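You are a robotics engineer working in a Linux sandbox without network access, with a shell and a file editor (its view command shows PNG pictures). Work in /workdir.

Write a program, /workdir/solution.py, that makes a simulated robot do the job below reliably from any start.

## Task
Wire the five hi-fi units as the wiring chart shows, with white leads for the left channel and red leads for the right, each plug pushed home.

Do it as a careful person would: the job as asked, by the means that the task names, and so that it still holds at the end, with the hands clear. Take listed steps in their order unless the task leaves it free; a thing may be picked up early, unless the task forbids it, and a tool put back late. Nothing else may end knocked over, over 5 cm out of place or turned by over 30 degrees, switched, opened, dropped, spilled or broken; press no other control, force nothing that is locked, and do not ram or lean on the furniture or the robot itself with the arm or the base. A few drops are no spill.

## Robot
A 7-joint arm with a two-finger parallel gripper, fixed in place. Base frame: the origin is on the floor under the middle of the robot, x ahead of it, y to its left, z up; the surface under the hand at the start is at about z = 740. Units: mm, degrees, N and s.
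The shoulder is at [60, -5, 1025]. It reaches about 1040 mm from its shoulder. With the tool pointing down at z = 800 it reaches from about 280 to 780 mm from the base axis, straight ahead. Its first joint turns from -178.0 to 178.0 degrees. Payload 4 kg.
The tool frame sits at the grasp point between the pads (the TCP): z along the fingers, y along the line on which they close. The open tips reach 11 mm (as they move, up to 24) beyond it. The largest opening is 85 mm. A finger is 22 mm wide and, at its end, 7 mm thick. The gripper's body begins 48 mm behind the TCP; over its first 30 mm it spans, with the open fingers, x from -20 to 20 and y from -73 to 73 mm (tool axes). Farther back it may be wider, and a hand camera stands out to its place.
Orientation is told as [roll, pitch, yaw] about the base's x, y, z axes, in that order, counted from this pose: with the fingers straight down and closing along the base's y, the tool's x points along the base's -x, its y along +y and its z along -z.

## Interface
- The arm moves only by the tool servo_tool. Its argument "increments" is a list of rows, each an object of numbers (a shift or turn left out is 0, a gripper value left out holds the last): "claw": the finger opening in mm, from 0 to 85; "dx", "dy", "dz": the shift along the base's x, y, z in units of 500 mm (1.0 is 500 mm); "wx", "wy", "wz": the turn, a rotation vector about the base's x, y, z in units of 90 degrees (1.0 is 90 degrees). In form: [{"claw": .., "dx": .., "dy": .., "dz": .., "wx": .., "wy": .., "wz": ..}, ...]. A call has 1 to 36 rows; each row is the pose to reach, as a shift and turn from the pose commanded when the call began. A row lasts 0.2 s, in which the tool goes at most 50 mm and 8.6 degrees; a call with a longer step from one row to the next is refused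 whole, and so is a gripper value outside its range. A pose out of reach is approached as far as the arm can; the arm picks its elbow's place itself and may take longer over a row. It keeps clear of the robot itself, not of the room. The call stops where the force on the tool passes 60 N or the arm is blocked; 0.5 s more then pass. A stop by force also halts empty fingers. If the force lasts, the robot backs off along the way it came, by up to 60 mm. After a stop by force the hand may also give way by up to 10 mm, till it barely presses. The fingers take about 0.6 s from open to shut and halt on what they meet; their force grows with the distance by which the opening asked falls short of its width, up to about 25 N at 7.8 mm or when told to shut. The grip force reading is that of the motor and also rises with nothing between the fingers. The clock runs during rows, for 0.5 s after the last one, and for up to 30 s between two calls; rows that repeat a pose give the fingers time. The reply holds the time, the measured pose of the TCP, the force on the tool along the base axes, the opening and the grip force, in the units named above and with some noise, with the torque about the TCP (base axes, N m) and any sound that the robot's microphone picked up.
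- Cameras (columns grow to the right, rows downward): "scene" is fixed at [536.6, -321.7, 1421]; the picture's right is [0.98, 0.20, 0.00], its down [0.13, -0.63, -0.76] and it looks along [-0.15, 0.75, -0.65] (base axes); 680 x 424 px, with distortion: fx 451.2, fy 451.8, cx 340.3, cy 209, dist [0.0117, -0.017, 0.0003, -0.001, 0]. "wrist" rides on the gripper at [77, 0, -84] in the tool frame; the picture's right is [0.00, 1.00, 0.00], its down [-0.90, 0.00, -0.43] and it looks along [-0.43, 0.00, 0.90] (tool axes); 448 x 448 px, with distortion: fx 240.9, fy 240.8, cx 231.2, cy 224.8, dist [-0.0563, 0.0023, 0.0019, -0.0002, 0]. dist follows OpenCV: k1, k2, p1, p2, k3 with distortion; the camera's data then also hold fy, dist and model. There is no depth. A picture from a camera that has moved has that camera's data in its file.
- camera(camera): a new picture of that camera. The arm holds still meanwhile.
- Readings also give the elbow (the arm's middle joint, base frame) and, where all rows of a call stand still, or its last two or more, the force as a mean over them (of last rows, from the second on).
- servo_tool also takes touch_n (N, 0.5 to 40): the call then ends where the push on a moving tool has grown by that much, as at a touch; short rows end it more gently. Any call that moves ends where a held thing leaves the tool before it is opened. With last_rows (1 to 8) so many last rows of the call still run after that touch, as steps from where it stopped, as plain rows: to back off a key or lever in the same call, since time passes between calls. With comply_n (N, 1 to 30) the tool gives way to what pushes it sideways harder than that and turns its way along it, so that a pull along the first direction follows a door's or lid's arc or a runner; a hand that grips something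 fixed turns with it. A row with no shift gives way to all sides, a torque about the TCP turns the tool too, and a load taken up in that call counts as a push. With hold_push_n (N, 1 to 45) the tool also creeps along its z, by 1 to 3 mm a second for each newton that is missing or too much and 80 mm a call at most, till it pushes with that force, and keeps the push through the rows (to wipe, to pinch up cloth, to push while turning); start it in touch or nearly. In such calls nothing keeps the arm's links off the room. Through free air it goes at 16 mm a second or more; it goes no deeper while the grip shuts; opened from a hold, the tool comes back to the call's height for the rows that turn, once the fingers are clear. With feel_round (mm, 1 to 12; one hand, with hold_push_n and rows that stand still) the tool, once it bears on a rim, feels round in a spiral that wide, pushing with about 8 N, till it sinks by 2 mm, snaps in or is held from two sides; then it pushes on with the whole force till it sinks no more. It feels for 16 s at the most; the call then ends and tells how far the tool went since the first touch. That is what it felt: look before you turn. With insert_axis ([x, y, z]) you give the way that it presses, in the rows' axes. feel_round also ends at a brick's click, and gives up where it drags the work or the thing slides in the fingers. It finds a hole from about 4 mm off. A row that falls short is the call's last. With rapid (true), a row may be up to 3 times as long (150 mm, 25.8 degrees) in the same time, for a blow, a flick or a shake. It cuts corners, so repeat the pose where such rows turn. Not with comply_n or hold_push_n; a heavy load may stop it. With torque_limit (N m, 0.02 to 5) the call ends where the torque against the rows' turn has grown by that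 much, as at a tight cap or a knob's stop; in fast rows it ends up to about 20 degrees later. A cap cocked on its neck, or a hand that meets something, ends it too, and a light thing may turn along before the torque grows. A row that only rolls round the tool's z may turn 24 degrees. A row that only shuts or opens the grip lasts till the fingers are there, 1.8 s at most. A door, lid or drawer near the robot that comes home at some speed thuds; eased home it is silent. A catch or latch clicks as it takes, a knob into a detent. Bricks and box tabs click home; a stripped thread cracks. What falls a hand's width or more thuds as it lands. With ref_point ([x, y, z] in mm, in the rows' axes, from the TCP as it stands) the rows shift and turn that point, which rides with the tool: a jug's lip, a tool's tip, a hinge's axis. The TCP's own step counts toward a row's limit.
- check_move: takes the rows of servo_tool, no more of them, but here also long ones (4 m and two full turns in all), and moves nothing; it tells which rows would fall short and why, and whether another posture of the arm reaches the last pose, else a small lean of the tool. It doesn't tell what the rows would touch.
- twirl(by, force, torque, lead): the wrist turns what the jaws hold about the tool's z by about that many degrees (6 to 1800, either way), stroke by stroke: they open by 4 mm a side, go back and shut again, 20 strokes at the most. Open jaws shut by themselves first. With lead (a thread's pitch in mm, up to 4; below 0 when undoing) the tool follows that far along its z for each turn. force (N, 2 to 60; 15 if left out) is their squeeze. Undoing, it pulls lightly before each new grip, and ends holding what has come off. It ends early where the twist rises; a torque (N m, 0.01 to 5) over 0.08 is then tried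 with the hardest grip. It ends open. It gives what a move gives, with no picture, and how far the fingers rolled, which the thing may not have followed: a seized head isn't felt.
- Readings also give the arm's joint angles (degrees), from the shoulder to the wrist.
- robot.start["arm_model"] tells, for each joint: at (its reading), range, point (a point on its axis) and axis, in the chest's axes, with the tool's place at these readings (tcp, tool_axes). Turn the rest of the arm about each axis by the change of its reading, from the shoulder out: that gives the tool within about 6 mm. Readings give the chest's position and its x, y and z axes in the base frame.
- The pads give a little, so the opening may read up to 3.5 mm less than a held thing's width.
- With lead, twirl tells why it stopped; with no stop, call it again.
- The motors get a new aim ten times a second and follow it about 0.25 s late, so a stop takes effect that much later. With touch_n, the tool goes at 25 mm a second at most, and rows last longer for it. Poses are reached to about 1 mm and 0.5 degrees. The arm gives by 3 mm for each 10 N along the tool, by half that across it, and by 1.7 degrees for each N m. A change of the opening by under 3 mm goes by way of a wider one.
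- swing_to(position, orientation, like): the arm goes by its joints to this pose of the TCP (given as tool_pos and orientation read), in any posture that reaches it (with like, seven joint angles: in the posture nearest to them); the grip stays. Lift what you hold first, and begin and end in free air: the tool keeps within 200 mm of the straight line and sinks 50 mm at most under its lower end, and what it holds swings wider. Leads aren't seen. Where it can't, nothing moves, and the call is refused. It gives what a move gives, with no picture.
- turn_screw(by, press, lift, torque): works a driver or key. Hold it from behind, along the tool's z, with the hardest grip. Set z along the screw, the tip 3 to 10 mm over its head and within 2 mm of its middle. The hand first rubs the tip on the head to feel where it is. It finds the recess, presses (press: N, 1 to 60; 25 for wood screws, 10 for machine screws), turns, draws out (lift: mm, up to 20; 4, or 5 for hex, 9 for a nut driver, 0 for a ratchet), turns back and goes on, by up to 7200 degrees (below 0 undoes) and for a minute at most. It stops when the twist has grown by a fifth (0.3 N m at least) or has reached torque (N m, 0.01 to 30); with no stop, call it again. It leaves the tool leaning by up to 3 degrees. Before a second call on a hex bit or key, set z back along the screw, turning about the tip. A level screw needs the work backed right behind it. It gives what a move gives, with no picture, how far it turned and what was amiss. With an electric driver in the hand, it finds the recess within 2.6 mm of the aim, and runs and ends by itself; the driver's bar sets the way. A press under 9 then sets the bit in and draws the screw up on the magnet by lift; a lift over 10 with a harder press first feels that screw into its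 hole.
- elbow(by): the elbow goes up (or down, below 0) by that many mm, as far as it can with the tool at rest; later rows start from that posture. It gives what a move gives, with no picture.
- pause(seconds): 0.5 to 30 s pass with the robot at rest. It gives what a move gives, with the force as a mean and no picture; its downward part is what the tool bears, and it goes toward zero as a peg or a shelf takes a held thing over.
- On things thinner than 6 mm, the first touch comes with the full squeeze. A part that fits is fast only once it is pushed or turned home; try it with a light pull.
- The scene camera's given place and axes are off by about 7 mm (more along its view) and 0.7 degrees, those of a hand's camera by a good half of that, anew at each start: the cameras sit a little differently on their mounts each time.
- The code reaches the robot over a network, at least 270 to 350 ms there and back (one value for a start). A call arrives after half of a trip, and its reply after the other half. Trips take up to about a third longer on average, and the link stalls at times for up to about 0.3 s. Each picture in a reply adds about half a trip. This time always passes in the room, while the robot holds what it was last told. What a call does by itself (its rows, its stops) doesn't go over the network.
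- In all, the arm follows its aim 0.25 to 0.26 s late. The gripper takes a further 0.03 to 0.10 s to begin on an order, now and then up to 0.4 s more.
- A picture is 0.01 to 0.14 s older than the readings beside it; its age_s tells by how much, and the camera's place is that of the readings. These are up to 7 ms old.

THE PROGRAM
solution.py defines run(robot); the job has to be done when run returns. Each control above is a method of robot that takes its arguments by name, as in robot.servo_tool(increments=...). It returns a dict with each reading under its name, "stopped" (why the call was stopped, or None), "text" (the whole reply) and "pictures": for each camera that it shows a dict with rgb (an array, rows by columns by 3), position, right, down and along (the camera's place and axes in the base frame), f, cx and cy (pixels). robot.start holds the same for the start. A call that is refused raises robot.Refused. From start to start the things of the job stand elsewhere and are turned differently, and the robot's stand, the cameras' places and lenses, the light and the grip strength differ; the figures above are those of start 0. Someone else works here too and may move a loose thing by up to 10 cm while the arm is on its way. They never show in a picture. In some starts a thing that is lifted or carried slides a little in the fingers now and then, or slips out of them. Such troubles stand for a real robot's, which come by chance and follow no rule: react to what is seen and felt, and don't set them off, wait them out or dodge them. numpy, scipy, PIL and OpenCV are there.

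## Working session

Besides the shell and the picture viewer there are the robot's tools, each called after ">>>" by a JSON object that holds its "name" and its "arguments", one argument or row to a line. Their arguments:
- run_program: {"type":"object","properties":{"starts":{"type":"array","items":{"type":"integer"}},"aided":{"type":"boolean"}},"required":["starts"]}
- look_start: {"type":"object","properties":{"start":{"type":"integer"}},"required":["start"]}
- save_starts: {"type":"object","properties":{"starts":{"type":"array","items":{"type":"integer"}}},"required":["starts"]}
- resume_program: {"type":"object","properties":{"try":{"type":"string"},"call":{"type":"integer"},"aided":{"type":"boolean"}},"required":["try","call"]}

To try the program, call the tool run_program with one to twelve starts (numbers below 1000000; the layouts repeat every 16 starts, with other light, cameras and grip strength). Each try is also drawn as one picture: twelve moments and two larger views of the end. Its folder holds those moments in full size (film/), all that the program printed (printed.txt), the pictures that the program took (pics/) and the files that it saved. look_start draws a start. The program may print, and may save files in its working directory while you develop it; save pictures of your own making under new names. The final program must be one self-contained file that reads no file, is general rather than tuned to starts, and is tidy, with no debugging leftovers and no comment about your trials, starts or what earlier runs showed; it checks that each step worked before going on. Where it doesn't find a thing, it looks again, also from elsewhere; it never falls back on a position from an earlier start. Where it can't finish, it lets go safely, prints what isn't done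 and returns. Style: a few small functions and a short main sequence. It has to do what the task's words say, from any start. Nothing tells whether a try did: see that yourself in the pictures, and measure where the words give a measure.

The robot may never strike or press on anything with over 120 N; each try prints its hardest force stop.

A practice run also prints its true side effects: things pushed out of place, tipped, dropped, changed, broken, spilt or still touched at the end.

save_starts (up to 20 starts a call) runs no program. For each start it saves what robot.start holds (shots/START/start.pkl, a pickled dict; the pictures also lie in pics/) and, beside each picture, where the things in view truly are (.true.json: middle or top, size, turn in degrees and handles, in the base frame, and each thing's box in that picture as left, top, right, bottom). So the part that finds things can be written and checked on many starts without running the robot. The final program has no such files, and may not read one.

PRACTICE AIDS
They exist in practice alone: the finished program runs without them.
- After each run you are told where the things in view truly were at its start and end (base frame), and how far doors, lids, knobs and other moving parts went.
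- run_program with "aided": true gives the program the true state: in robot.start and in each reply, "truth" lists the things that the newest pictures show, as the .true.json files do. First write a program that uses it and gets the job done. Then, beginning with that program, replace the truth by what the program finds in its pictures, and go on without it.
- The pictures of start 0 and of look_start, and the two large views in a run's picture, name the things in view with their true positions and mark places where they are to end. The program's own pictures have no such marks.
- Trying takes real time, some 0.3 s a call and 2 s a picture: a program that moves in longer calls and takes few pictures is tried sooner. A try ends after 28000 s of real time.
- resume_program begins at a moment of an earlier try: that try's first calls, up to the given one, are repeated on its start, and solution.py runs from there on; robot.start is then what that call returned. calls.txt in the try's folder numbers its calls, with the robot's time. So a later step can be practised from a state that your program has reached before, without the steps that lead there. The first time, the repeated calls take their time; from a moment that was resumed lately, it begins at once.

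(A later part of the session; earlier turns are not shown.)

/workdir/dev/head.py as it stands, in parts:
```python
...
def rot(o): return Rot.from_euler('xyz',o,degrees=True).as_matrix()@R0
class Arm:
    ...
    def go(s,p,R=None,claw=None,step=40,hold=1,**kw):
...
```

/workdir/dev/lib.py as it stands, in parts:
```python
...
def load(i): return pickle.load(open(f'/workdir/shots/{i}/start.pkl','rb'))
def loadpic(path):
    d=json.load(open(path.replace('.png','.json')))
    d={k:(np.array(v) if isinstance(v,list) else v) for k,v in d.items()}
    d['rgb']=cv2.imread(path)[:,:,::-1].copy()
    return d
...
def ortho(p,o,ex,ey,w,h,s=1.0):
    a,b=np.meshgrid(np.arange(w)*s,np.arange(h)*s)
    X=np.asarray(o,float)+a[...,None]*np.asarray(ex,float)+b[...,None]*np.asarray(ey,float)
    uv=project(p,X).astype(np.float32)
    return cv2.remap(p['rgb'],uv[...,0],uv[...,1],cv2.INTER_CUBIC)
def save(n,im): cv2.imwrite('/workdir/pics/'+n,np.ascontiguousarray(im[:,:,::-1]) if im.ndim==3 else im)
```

>>> {"name": "run_program", "arguments": {
  "starts": [5]
}}

```text
start 5: the program ran to its end; ended at 29 s after 25 calls; force stops 0; side effects: none; picture: runs/002_start5/film.png
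truly, at the start (base frame, mm): white jack lead middle [354.0, -57.0, 743.0]; white jack plug middle [478.0, -58.0, 747.0], turned 81.0 degrees; white jack plug middle [472.0, -97.0, 747.0], turned 81.0 degrees; red jack lead middle [432.0, -134.0, 743.0]; red jack plug middle [556.0, -140.0, 747.0], turned 77.0 degrees; red jack plug middle [548.0, -180.0, 747.0], turned 78.0 degrees; white jack lead middle [431.0, 154.0, 743.0]; white jack plug middle [551.0, 122.0, 747.0], turned 66.0 degrees; white jack plug middle [535.0, 85.0, 747.0], turned 66.0 degrees; red jack lead middle [343.0, 33.0, 743.0]; red jack plug middle [468.0, 28.0, 747.0], turned 78.0 degrees; red jack plug middle [459.0, -12.0, 747.0], turned 78.0 degrees; white jack lead middle [330.0, -237.0, 743.0]; white jack plug middle [453.0, -218.0, 747.0], turned 90.0 degrees; white jack plug middle [453.0, -258.0, 747.0], turned 90.0 degrees; red jack lead middle [422.0, -276.0, 746.0]
truly, at the end (base frame, mm): white jack lead middle [354.0, -57.0, 743.0]; white jack plug middle [478.0, -58.0, 747.0], turned 81.0 degrees; white jack plug middle [472.0, -97.0, 747.0], turned 81.0 degrees; red jack lead middle [432.0, -134.0, 743.0]; red jack plug middle [556.0, -140.0, 747.0], turned 77.0 degrees; red jack plug middle [548.0, -180.0, 747.0], turned 78.0 degrees; white jack lead middle [431.0, 154.0, 743.0]; white jack plug middle [551.0, 122.0, 747.0], turned 66.0 degrees; white jack plug middle [535.0, 85.0, 747.0], turned 66.0 degrees; red jack lead middle [343.0, 33.0, 743.0]; red jack plug middle [468.0, 28.0, 747.0], turned 78.0 degrees; red jack plug middle [459.0, -12.0, 747.0], turned 78.0 degrees; white jack lead middle [330.0, -237.0, 743.0]; white jack plug middle [453.0, -218.0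, 747.0], turned 90.0 degrees; white jack plug middle [453.0, -258.0, 747.0], turned 90.0 degrees; red jack lead middle [422.0, -276.0, 746.0]
ontact_force: [-0.1, 0.6, 0.8] | torque: [0.0, -0.01, 0.0] | finger_gap: 84.9 | gripper_force: 0.1 | joint angles: [-52.6, 42.3, -24.1, 109.4, -17.0, 6.8, -125.9] | elbow: [227.0, -226.7, 1338.0] | joints allow a turn about the tool's z of: [100.0, -360.0] | chest position: [-0.1, 0.1, 1024.8] | chest axes: [[1.0, 0.0, 0.0], [0.0, 1.0, 0.0], [0.0, 0.0, 1.0]] [] 1.29
pic taken 1.84
go [ 560. -350.  815.] -> time_s: 19.5 | tool_pos: [558.4, -347.0, 815.1] | orientation: [0.1, -30.0, -0.2] | contact_force: [-0.2, 0.6, 0.5] | torque: [-0.03, 0.0, -0.01] | finger_gap: 84.9 | gripper_force: 0.0 | joint angles: [-60.8, 47.0, -24.6, 96.7, -12.0, 18.0, -122.6] | elbow: [203.0, -267.1, 1313.6] | joints allow a turn about the tool's z of: [90.0, -360.0] | chest position: [-0.1, 0.1, 1024.8] | chest axes: [[1.0, -0.0001, 0.0], [0.0001, 1.0, 0.0], [0.0, 0.0, 1.0]] [] 1.22
pic taken 1.41
go [ 560. -450.  815.] -> time_s: 21.8 | tool_pos: [560.1, -449.3, 813.2] | orientation: [0.1, -30.0, -0.2] | contact_force: [0.5, 0.3, 0.8] | torque: [0.0, -0.02, 0.01] | finger_gap: 84.9 | gripper_force: 0.2 | joint angles: [-65.2, 54.3, -23.8, 78.8, -9.1, 31.2, -119.2] | elbow: [195.9, -314.2, 1271.9] | joints allow a turn about the tool's z of: [90.0, -340.0] | chest position: [-0.1, 0.1, 1024.8] | chest axes: [[1.0, 0.0, 0.0], [0.0, 1.0, 0.0], [0.0, 0.0, 1.0]] [] 1.39
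pic taken 1.38
pic taken 1.7
go [ 570. -450.  800.] -> time_s: 24.7 | tool_pos: [570.0, -450.7, 799.8] | orientation: [0.0, -0.3, 0.0] | contact_force: [0.7, -0.5, -0.6] | torque: [-0.01, -0.04, -0.03] | finger_gap: 13.6 | gripper_force: 0.0 | joint angles: [-42.3, 64.7, -1.9, 43.0, 1.6, 72.1, -139.1] | elbow: [338.2, -260.9, 1208.5] | joints allow a turn about the tool's z of: [40.0, -330.0] | chest position: [-0.1, 0.1, 1024.8] | chest axes: [[1.0, 0.0001, 0.0], [-0.0001, 1.0, 0.0], [0.0, 0.0, 1.0]] [] 1.42
pic taken 1.39
go [ 570. -150.  800.] -> time_s: 27.9 | tool_pos: [570.3, -150.0, 800.5] | orientation: [0.0, 0.0, 0.0] | contact_force: [0.2, -0.1, -0.1] | torque: [0.0, 0.02, 0.0] | finger_gap: 23.4 | gripper_force: 0.2 | joint angles: [-14.9, 45.2, 2.7, 86.9, -2.5, 48.0, -161.5] | elbow: [347.5, -82.3, 1320.8] | joints allow a turn about the tool's z of: [50.0, -360.0] | chest position: [-0.1, 0.1, 1024.8] | chest axes: [[1.0, 0.0001, 0.0], [-0.0001, 1.0, 0.0], [0.0, 0.0, 1.0]] [] 1.98
pic taken 1.87
pic taken 1.78
{'stopped': None, 'text': 'every row is in reach', 'every row is in reach': '', 'pictures': {}}
```

```bash
cd /workdir; ls runs/002_start5 runs/002_start5/*/; cut -c1-330 runs/002_start5/printed.txt; cat runs/002_start5/calls.txt | cut -c1-150 | head
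cat > dev/mont.py <<'E'
import sys,cv2,numpy as np
# mont.py out cols scale files...
out,cols,sc=sys.argv[1],int(sys.argv[2]),float(sys.argv[3])
ims=[]
for f in sys.argv[4:]:
    im=cv2.imread(f); im=cv2.resize(im,None,fx=sc,fy=sc,interpolation=cv2.INTER_CUBIC if sc>1 else cv2.INTER_AREA)
    cv2.putText(im,f.split('/')[-1][:-4],(4,14),0,.45,(0,255,255),1); ims.append(im)
H=max(i.shape[0] for i in ims);W=max(i.shape[1] for i in ims)
rows=-(-len(ims)//cols); M=np.zeros((H*rows,W*cols,3),np.uint8)
for k,i in enumerate(ims): M[k//cols*H:k//cols*H+i.shape[0],k%cols*W:k%cols*W+i.shape[1]]=i
cv2.imwrite('/workdir/pics/'+out,M)
E
python3 dev/mont.py m.png 4 1 runs/002_start5/pics/*wrist.png
```

```text
runs/002_start5:
calls.txt
film
film.png
pics
printed.txt
solution.py

runs/002_start5/film/:
00_0s.png
01_5s.png
02_5s.png
03_11s.png
04_17s.png
05_17s.png
06_23s.png
07_23s.png
08_28s.png
09_29s.png
10_29s.png
11_29s.png

runs/002_start5/pics/:
000_scene.json
000_scene.png
000_wrist.json
000_wrist.png
002_wrist.json
002_wrist.png
005_wrist.json
005_wrist.png
007_wrist.json
007_wrist.png
010_wrist.json
010_wrist.png
012_wrist.json
012_wrist.png
014_wrist.json
014_wrist.png
017_wrist.json
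017_wrist.png
019_wrist.json
019_wrist.png
021_wrist.json
021_wrist.png
022_scene.json
022_scene.png
024_wrist.json
024_wrist.png
027_wrist.json
027_wrist.png
028_scene.json
028_scene.png
go [ 520. -400.  900.] -> time_s: 2.7 | tool_pos: [518.8, -395.3, 898.1] | orientation: [0.0, 0.1, 0.1] | contact_force: [0.0, 0.5, -0.3] | torque: [0.03, 0.01, -0.01] | finger_gap: 84.9 | gripper_force: 0.1 | joint angles: [-32.9, 47.6, 17.5, 62.3, -13.5, 71.9, -130.8] | elbow: [319.3, -174.0, 1307.0] | joints allow a turn abou
pic taken 1.7
go [ 520. -200.  900.] -> time_s: 5.3 | tool_pos: [519.6, -199.2, 899.8] | orientation: [-0.1, 0.0, 0.0] | contact_force: [0.6, 0.9, -0.1] | torque: [0.02, 0.03, -0.01] | finger_gap: 84.9 | gripper_force: 0.1 | joint angles: [-12.4, 34.1, 17.8, 88.6, -11.4, 59.0, -146.7] | elbow: [292.4, -56.6, 1372.5] | joints allow a turn abou
pic taken 1.87
go [520.   0. 900.] -> time_s: 7.9 | tool_pos: [520.7, 0.8, 898.8] | orientation: [-0.1, 0.0, 0.1] | contact_force: [0.1, -0.2, -0.3] | torque: [0.0, 0.01, 0.0] | finger_gap: 84.9 | gripper_force: 0.1 | joint angles: [15.1, 30.1, 22.5, 97.1, -13.4, 55.5, -167.6] | elbow: [267.5, 48.8, 1388.5] | joints allow a turn about the tool
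pic taken 1.49
go [560.  50. 815.] -> time_s: 10.7 | tool_pos: [561.2, 50.2, 813.6] | orientation: [0.2, -30.1, -0.2] | contact_force: [-0.1, 0.4, -0.5] | torque: [0.03, 0.0, -0.02] | finger_gap: 84.9 | gripper_force: 0.1 | joint angles: [2.5, 34.4, -7.4, 124.5, -42.6, -11.6, -143.5] | elbow: [297.9, 0.9, 1372.6] | joints allow a turn about th
pic taken 1.9
go [560. -50. 815.] -> time_s: 12.8 | tool_pos: [559.5, -50.6, 812.2] | orientation: [0.1, -30.0, -0.1] | contact_force: [0.6, 0.7, -1.0] | torque: [0.0, 0.02, -0.02] | finger_gap: 84.9 | gripper_force: 0.1 | joint angles: [-21.1, 35.6, -17.0, 124.5, -29.3, -10.1, -140.2] | elbow: [283.1, -92.0, 1370.6] | joints allow a turn abo
pic taken 1.46
go [ 560. -150.  815.] -> time_s: 15.0 | tool_pos: [560.7, -150.9, 813.3] | orientation: [0.1, -30.0, -0.2] | contact_force: [-0.5, -0.7, 0.5] | torque: [-0.01, 0.0, 0.01] | finger_gap: 84.9 | gripper_force: 0.0 | joint angles: [-39.5, 38.2, -22.0, 118.9, -21.2, -2.9, -133.5] | elbow: [257.0, -169.3, 1356.1] | joints allow a tur
pic taken 1.45
go [ 560. -250.  815.] -> time_s: 17.3 | tool_pos: [559.5, -251.6, 812.5] | orientation: [0.1, -30.0, -0.2] | contact_force: [-0.1, 0.6, 0.8] | torque: [0.0, -0.01, 0.0] | finger_gap: 84.9 | gripper_force: 0.1 | joint angles: [-52.6, 42.3, -24.1, 109.4, -17.0, 6.8, -125.9] | elbow: [227.0, -226.7, 1338.0] | joints allow a turn a
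pic taken 1.84
go [ 560. -350.  815.] -> time_s: 19.5 | tool_pos: [558.4, -347.0, 815.1] | orientation: [0.1, -30.0, -0.2] | contact_force: [-0.2, 0.6, 0.5] | torque: [-0.03, 0.0, -0.01] | finger_gap: 84.9 | gripper_force: 0.0 | joint angles: [-60.8, 47.0, -24.6, 96.7, -12.0, 18.0, -122.6] | elbow: [203.0, -267.1, 1313.6] | joints allow a turn
pic taken 1.41
go [ 560. -450.  815.] -> time_s: 21.8 | tool_pos: [560.1, -449.3, 813.2] | orientation: [0.1, -30.0, -0.2] | contact_force: [0.5, 0.3, 0.8] | torque: [0.0, -0.02, 0.01] | finger_gap: 84.9 | gripper_force: 0.2 | joint angles: [-65.2, 54.3, -23.8, 78.8, -9.1, 31.2, -119.2] | elbow: [195.9, -314.2, 1271.9] | joints allow a turn ab
pic taken 1.38
pic taken 1.7
go [ 570. -450.  800.] -> time_s: 24.7 | tool_pos: [570.0, -450.7, 799.8] | orientation: [0.0, -0.3, 0.0] | contact_force: [0.7, -0.5, -0.6] | torque: [-0.01, -0.04, -0.03] | finger_gap: 13.6 | gripper_force: 0.0 | joint angles: [-42.3, 64.7, -1.9, 43.0, 1.6, 72.1, -139.1] | elbow: [338.2, -260.9, 1208.5] | joints allow a turn a
pic taken 1.39
go [ 570. -150.  800.] -> time_s: 27.9 | tool_pos: [570.3, -150.0, 800.5] | orientation: [0.0, 0.0, 0.0] | contact_force: [0.2, -0.1, -0.1] | torque: [0.0, 0.02, 0.0] | finger_gap: 23.4 | gripper_force: 0.2 | joint angles: [-14.9, 45.2, 2.7, 86.9, -2.5, 48.0, -161.5] | elbow: [347.5, -82.3, 1320.8] | joints allow a turn about th
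pic taken 1.87
pic taken 1.78
{'stopped': None, 'text': 'every row is in reach', 'every row is in reach': '', 'pictures': {}}
1 2.7 s servo_tool
2 3.1 s camera
3 5.3 s servo_tool
4 5.6 s camera
5 7.9 s servo_tool
6 8.2 s camera
7 10.7 s servo_tool
8 11.0 s camera
9 12.8 s servo_tool
10 13.2 s camera
```

View /workdir/pics/m.png

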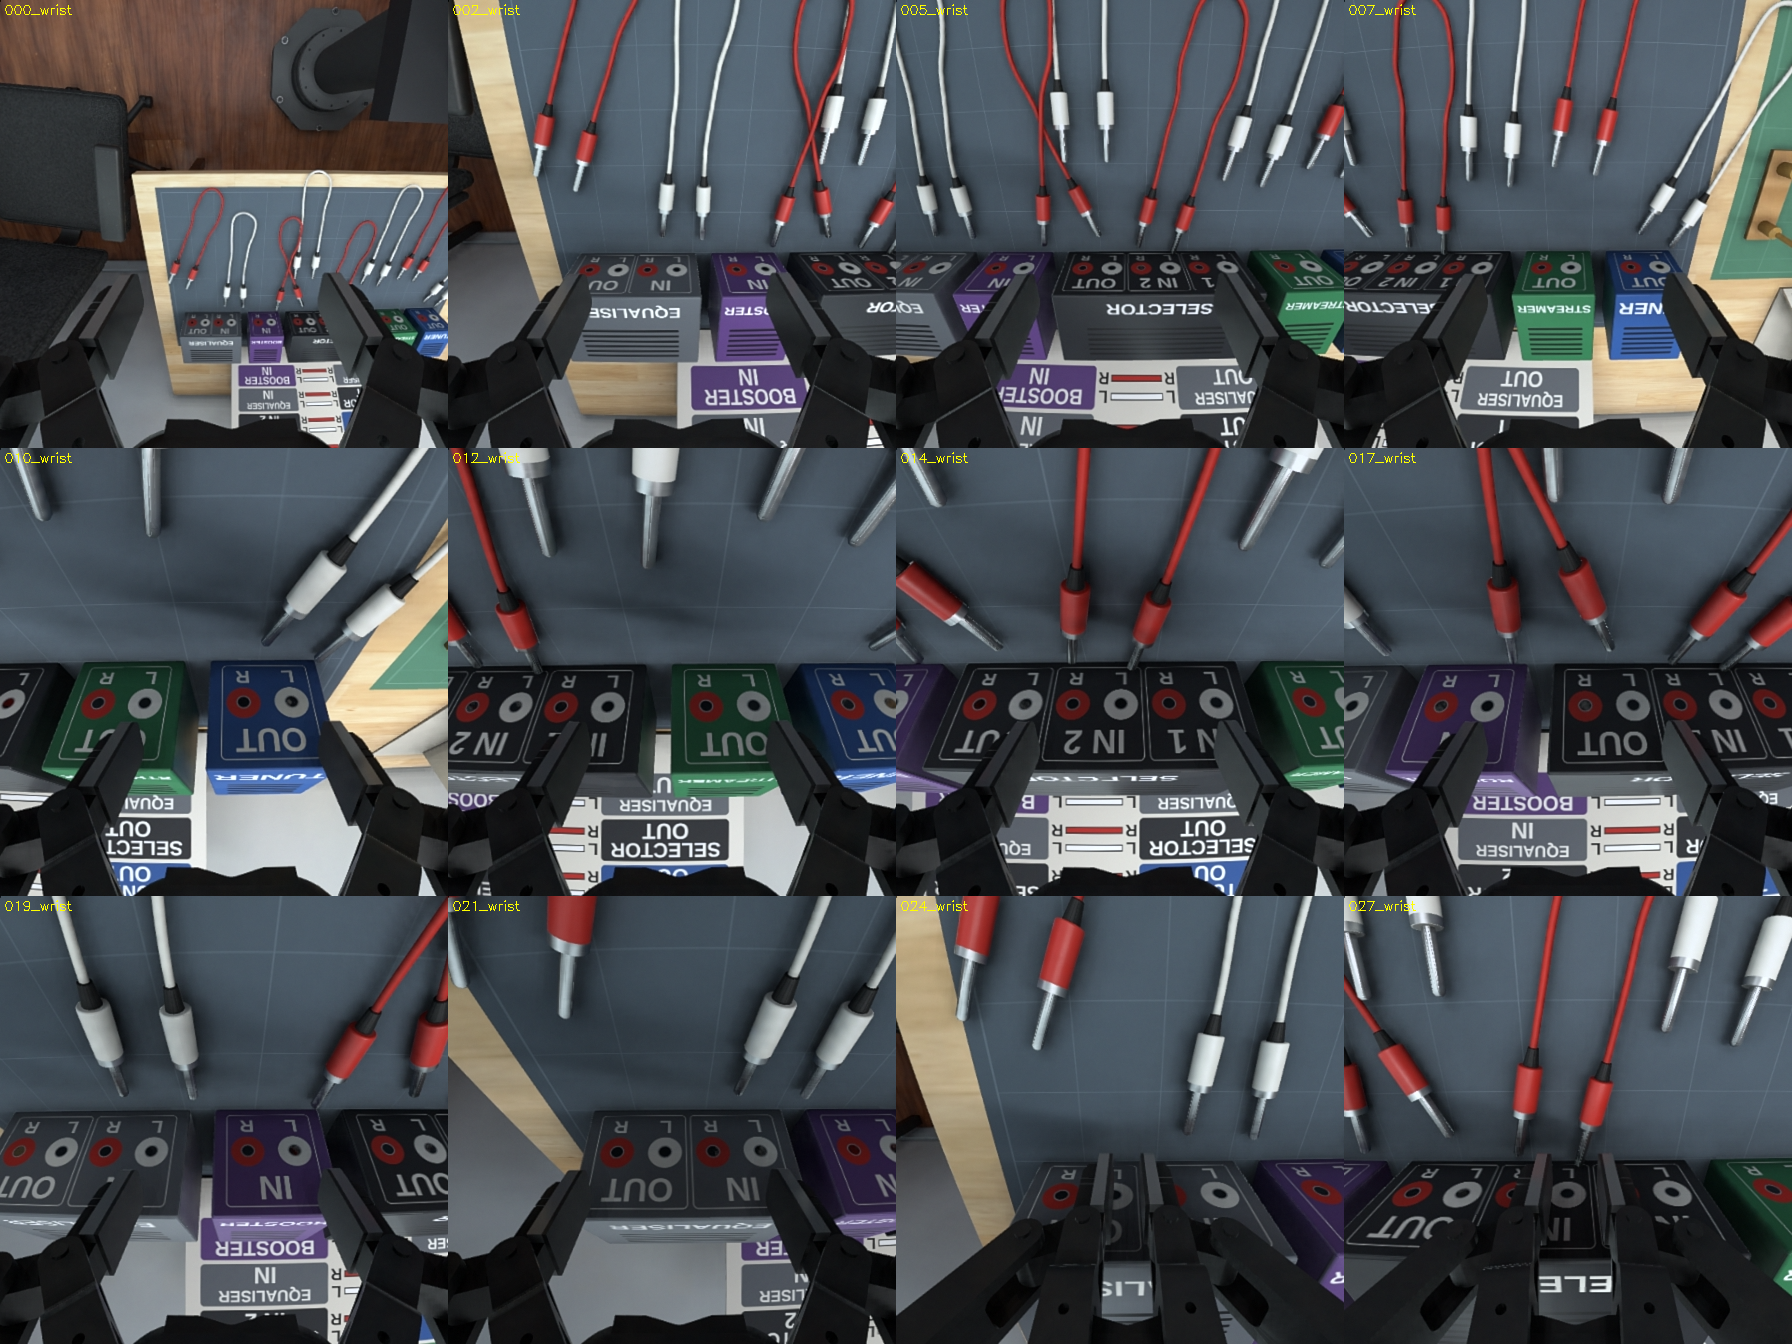

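```bash
cd /workdir; python3 -c "
import sys; sys.path.insert(0,'dev')
from lib import *
P='runs/002_start5/pics/'
out=[]
for n in ('010','014','021'):
    p=loadpic(P+n+'_wrist.png'); print(p['position'],p['along'],p['age_s'])
    y=p['position'][1]
    out.append(ortho(p,[603,y+110,815],[0,-1,0],[0,0,-1],880,320,.25))
a=np.vstack(out)
p=loadpic(P+'024_wrist.png')
b=ortho(p,[600,-370,747],[0,-1,0],[-1,0,0],880,960,.2)
save('o.png',np.hstack([a,b]))
"; python3 dev/mont.py m.png 2 1.4 runs/002_start5/pics/02*scene.png
```

```text
[452.   50.4 849.4] [ 8.244e-01 -6.000e-04 -5.660e-01] 0.025
[ 451.1 -150.7  849.3] [ 0.8238 -0.0018 -0.5668] 0.036
[ 450.8 -448.8  849.4] [ 0.8239 -0.0018 -0.5668] 0.037
```

View /workdir/pics/o.png

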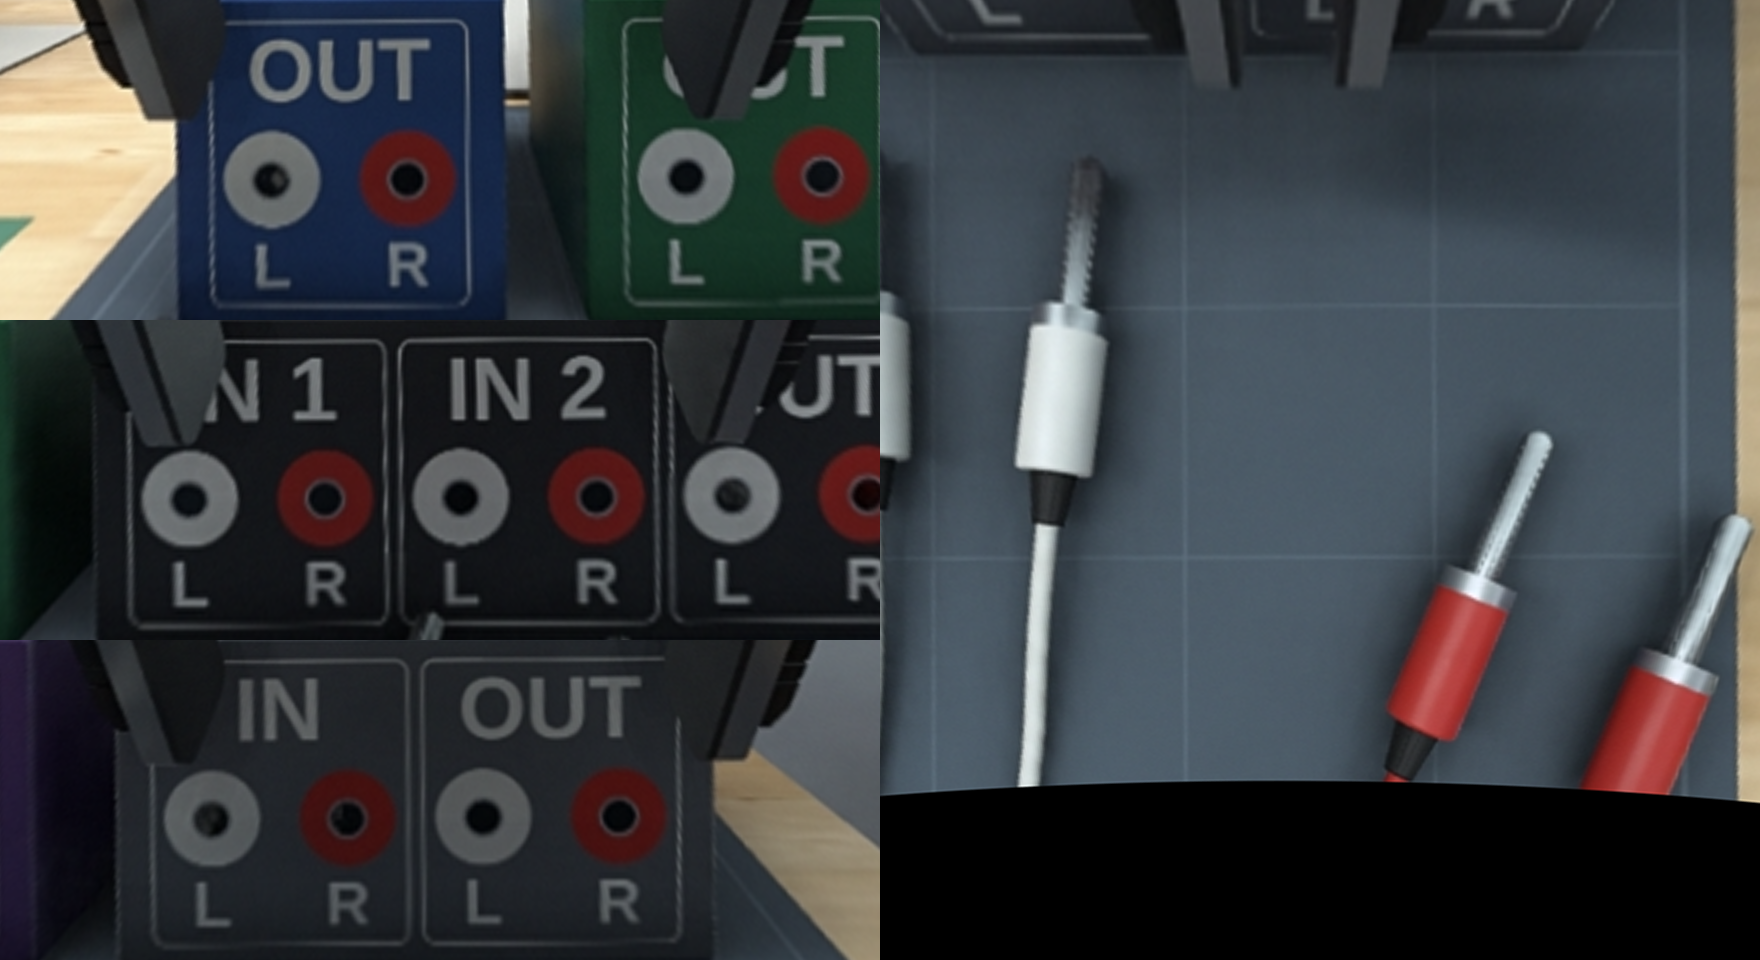

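View /workdir/pics/m.png

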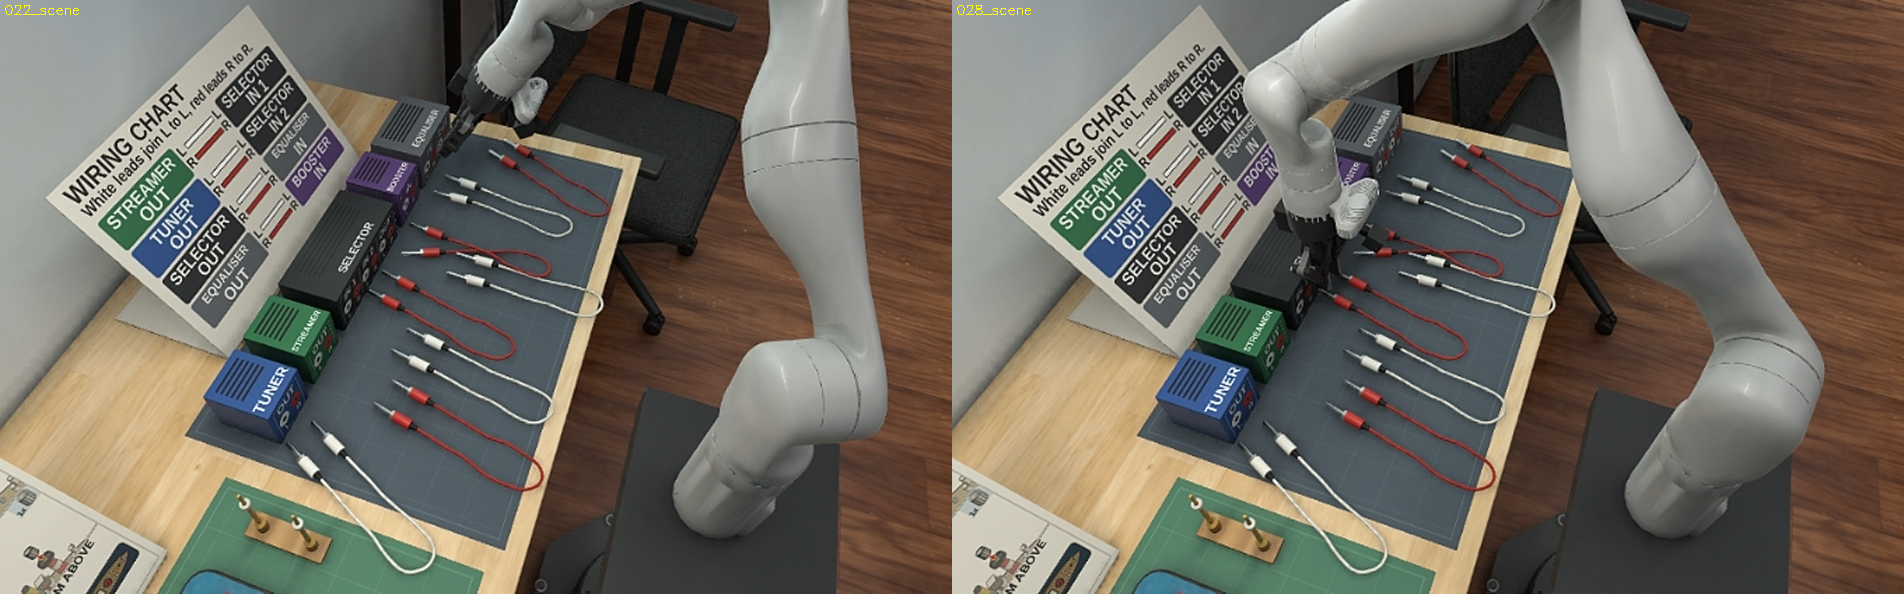

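```bash
cd /workdir; python3 -c "
import sys; sys.path.insert(0,'dev')
from lib import *
out=[]
for i in range(16):
    s=load(i);p=s['pictures']['scene']
    im=ortho(p,[950,900,818],[0,-1,0],[-1,0,0],450,240,4.0)
    cv2.putText(im,str(i),(5,15),0,.5,(255,255,0))
    out.append(im)
save('o.png',np.vstack([np.hstack(out[4*k:4*k+4]) for k in range(4)]))
for i in range(16):
    t=json.load(open(f'shots/{i}/pics/000_scene.true.json'))['things']
    print(i,[(x['name'][0],x['centre'][2],x['tilt']) for x in t if 'plug' in x['name'] and (x['centre'][2]!=747 or x['tilt']!=90)],[int(np.linalg.norm(np.array(x['corners'][0])-np.mean(x['corners'],0))*2) for x in t if 'lead' in x['name']])
"
```

```text
0 [] [160, 163, 169, 165, 167, 163]
1 [] [168, 163, 169, 170, 165, 170]
2 [] [160, 165, 169, 165, 161, 171]
3 [] [169, 165, 160, 161, 161, 160]
4 [] [161, 166, 169, 168, 160, 172]
5 [] [170, 171, 169, 171, 160, 165]
6 [] [169, 164, 161, 167, 169, 165]
7 [] [169, 166, 168, 164, 160, 164]
8 [] [170, 166, 161, 169, 160, 171]
9 [] [161, 166, 164, 166, 160, 164]
10 [] [169, 172, 168, 166, 161, 163]
11 [] [168, 166, 169, 163, 160, 170]
12 [('r', 747.0, 89), ('w', 747.0, 89)] [160, 171, 159, 171, 170, 166]
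13 [('r', 747.0, 89)] [168, 166, 160, 172, 161, 161]
14 [] [168, 166, 160, 164, 169, 166]
15 [] [167, 169, 161, 170, 161, 163]
```

View /workdir/pics/o.png

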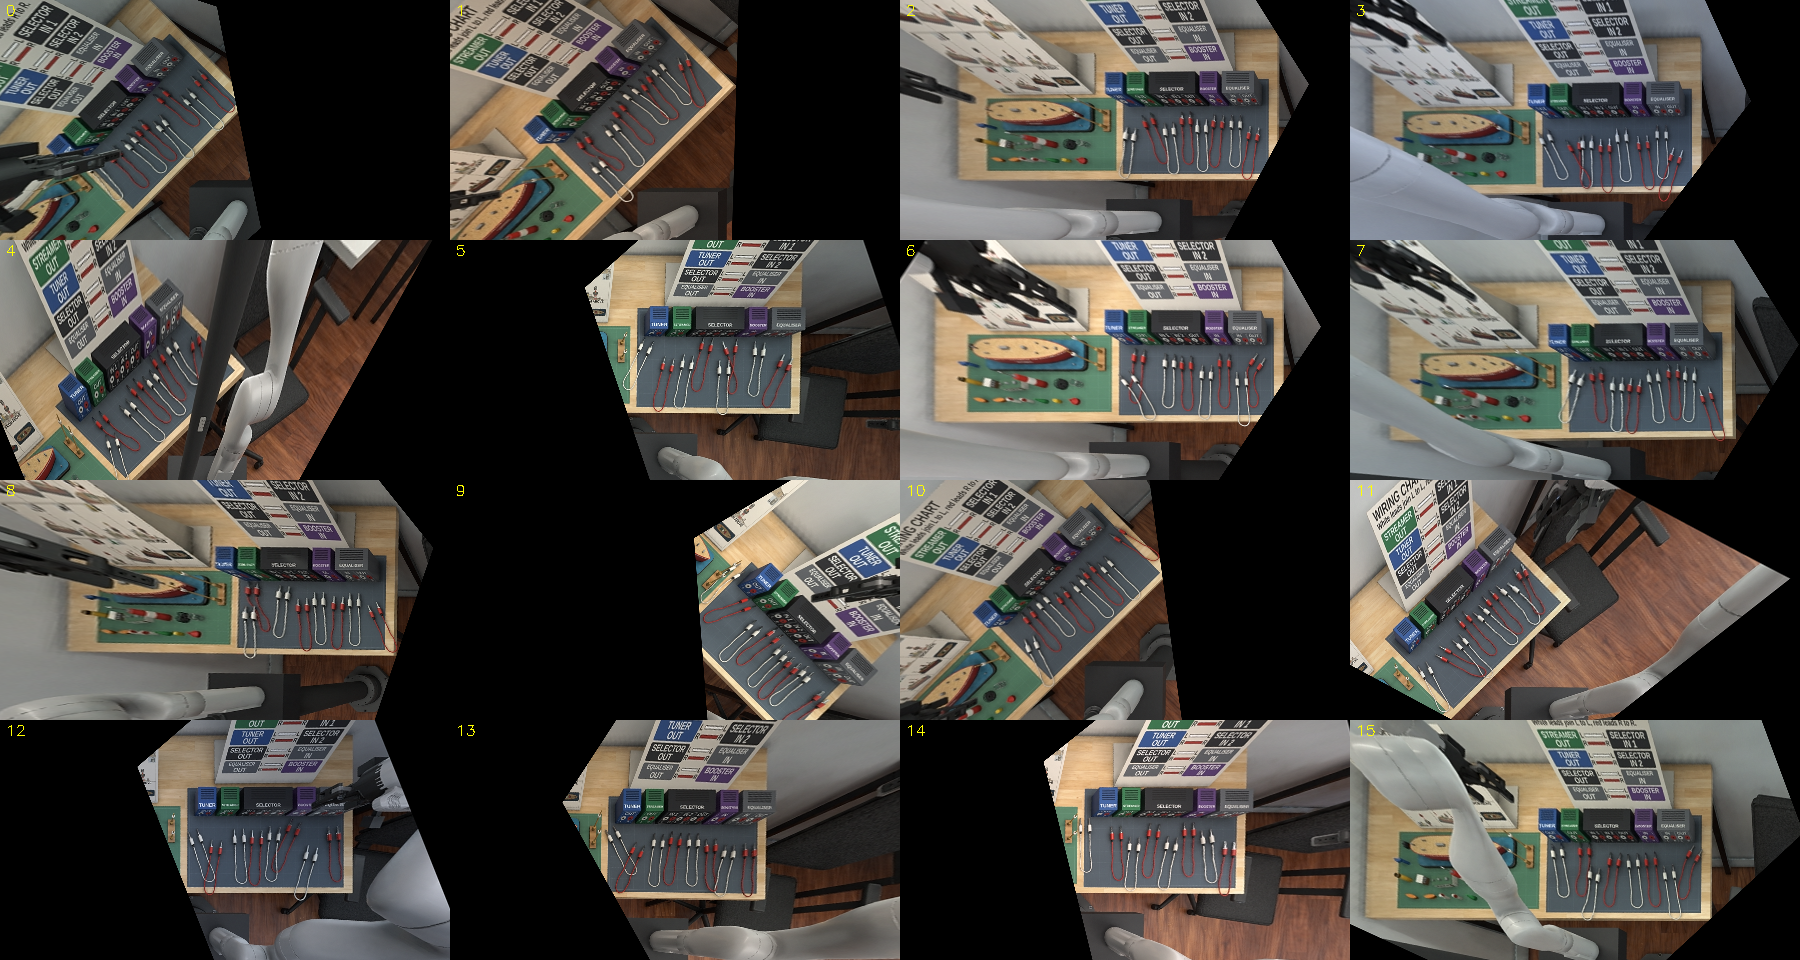

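```bash
cd /workdir; cat dev/head.py > solution.py; cat >> solution.py <<'E'
import pickle
def run(robot):
    a=Arm(robot); D=[]
    def look(target,o,dist):
        R=rot(o); along=R@np.array([-.43,0,.903]); dn=R@np.array([-.903,0,-.43])
        cam=np.array(target)-dist*(along-0.1*dn)
        p=cam-R@np.array([77,0,-84.])
        r1=a.go(p,R,hold=1); r=robot.pause(seconds=0.5); q=robot.camera(camera='wrist'); r2=robot.pause(seconds=0.5)
        print(q.keys()); print('POSE',p.round(1),r1['tool_pos'],r['tool_pos'],r2['tool_pos'],r['orientation'],r2['orientation'])
        D.append((r,q['pictures']['wrist'],r2))
    a.go([500,-400,900],rot([0,0,0]))
    for y in (-430,-200,20):
        for o,d in (([0,-35,0],190),([0,-10,25],200),([0,-10,-25],200),([0,-35,-25],190),([0,-35,25],190),([0,0,0],190)):
            look([600,y,770],o,d)
    pickle.dump(D,open('calib.pkl','wb'))
E
```

```text
(no output)
```

>>> {"name": "run_program", "arguments": {
  "starts": [5]
}}

```text
start 5: the program ran to its end; ended at 103 s after 73 calls; force stops 0; side effects: none; picture: runs/003_start5/film.png
truly, at the start (base frame, mm): white jack lead middle [354.0, -57.0, 743.0]; white jack plug middle [478.0, -58.0, 747.0], turned 81.0 degrees; white jack plug middle [472.0, -97.0, 747.0], turned 81.0 degrees; red jack lead middle [432.0, -134.0, 743.0]; red jack plug middle [556.0, -140.0, 747.0], turned 77.0 degrees; red jack plug middle [548.0, -180.0, 747.0], turned 78.0 degrees; white jack lead middle [431.0, 154.0, 743.0]; white jack plug middle [551.0, 122.0, 747.0], turned 66.0 degrees; white jack plug middle [535.0, 85.0, 747.0], turned 66.0 degrees; red jack lead middle [343.0, 33.0, 743.0]; red jack plug middle [468.0, 28.0, 747.0], turned 78.0 degrees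; red jack plug middle [459.0, -12.0, 747.0], turned 78.0 degrees; white jack lead middle [330.0, -237.0, 743.0]; white jack plug middle [453.0, -218.0, 747.0], turned 90.0 degrees; white jack plug middle [453.0, -258.0, 747.0], turned 90.0 degrees; red jack lead middle [422.0, -276.0, 746.0]
truly, at the end (base frame, mm): white jack lead middle [354.0, -57.0, 743.0]; white jack plug middle [478.0, -58.0, 747.0], turned 81.0 degrees; white jack plug middle [472.0, -97.0, 747.0], turned 81.0 degrees; red jack lead middle [432.0, -134.0, 743.0]; red jack plug middle [556.0, -140.0, 747.0], turned 77.0 degrees; red jack plug middle [548.0, -180.0, 747.0], turned 78.0 degrees; white jack lead middle [431.0, 154.0, 743.0]; white jack plug middle [551.0, 122.0, 747.0], turned 66.0 degrees; white jack plug middle [535.0, 85.0, 747.0], turned 66.0 degrees; red jack lead middle [343.0, 33.0, 743.0]; red jack plug middle [468.0, 28.0, 747.0], turned 78.0 degrees; red jack plug middle [459.0, -12.0, 747.0], turned 78.0 degrees; white jack lead middle [330.0, -237.0, 743.0]; white jack plug middle [453.0, -218.0, 747.0], turned 90.0 degrees; white jack plug middle [453.0, -258.0, 747.0], turned 90.0 degrees; red jack lead middle [422.0, -276.0, 746.0]
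_force: [0.1, -0.4, 0.3] | torque: [0.03, 0.0, -0.02] | finger_gap: 84.9 | gripper_force: 0.0 | joint angles: [38.5, 43.9, 56.1, 95.1, -41.1, 53.5, -175.1] | elbow: [295.7, 177.1, 1325.1] | joints allow a turn about the tool's z of: [10.0, -360.0] | chest position: [-0.1, 0.1, 1024.8] | chest axes: [[1.0, 0.0001, 0.0], [-0.0001, 1.0, 0.0], [0.0, 0.0, 1.0]] [] 1.51
dict_keys(['stopped', 'text', 'taken', 'pictures'])
POSE [591.5  23.9 875.2] [591.0, 23.9, 875.2] [591.1, 24.0, 875.3] [591.1, 24.1, 875.3] [0.1, -9.9, -24.8] [0.1, -9.9, -24.8]
go [559.5  38.9 855.6] -> time_s: 87.8 | tool_pos: [559.2, 38.5, 854.9] | orientation: [0.0, -34.8, -25.1] | contact_force: [-0.9, 0.7, 0.0] | torque: [0.01, 0.01, 0.0] | finger_gap: 84.9 | gripper_force: 0.1 | joint angles: [57.1, 41.1, 56.6, 123.6, -81.1, 11.0, -143.8] | elbow: [218.0, 231.5, 1338.2] | joints allow a turn about the tool's z of: [30.0, -360.0] | chest position: [-0.1, 0.1, 1024.8] | chest axes: [[1.0, 0.0, 0.0], [0.0, 1.0, 0.0], [0.0, 0.0, 1.0]] [] 1.19
dict_keys(['stopped', 'text', 'taken', 'pictures'])
POSE [559.5  38.9 855.6] [559.2, 38.5, 854.9] [559.5, 38.7, 855.0] [559.5, 38.7, 855.0] [0.0, -34.8, -25.1] [0.0, -34.8, -25.1]
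go [559.5   1.1 855.6] -> time_s: 94.1 | tool_pos: [559.1, 0.8, 855.8] | orientation: [-0.3, -35.2, 25.0] | contact_force: [0.3, 0.2, -0.4] | torque: [-0.03, 0.0, 0.01] | finger_gap: 84.9 | gripper_force: 0.1 | joint angles: [30.7, 44.2, 64.1, 126.0, -98.9, 59.8, -58.5] | elbow: [320.2, 143.8, 1324.3] | joints allow a turn about the tool's z of: [120.0, -240.0] | chest position: [-0.1, 0.1, 1024.8] | chest axes: [[1.0, 0.0, 0.0], [0.0, 1.0, 0.0], [0.0, 0.0, 1.0]] [] 1.84
dict_keys(['stopped', 'text', 'taken', 'pictures'])
POSE [559.5   1.1 855.6] [559.1, 0.8, 855.8] [559.0, 0.8, 855.7] [559.0, 0.8, 855.7] [-0.3, -35.1, 24.9] [-0.3, -35.1, 24.9]
go [612.5  20.  865.7] -> time_s: 99.9 | tool_pos: [611.8, 19.5, 865.3] | orientation: [-0.1, 0.2, 0.3] | contact_force: [-0.1, -0.1, 1.0] | torque: [-0.02, 0.0, 0.01] | finger_gap: 84.9 | gripper_force: 0.0 | joint angles: [36.5, 62.9, 78.6, 80.3, -61.1, 84.5, -140.2] | elbow: [368.4, 214.9, 1209.0] | joints allow a turn about the tool's z of: [40.0, -360.0] | chest position: [-0.1, 0.1, 1024.8] | chest axes: [[1.0, 0.0, 0.0], [0.0, 1.0, 0.0], [0.0, 0.0, 1.0]] [] 2.06
dict_keys(['stopped', 'text', 'taken', 'pictures'])
POSE [612.5  20.  865.7] [611.8, 19.5, 865.3] [611.8, 19.6, 865.6] [611.8, 19.6, 865.5] [0.0, 0.1, 0.3] [0.0, 0.1, 0.3]
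```

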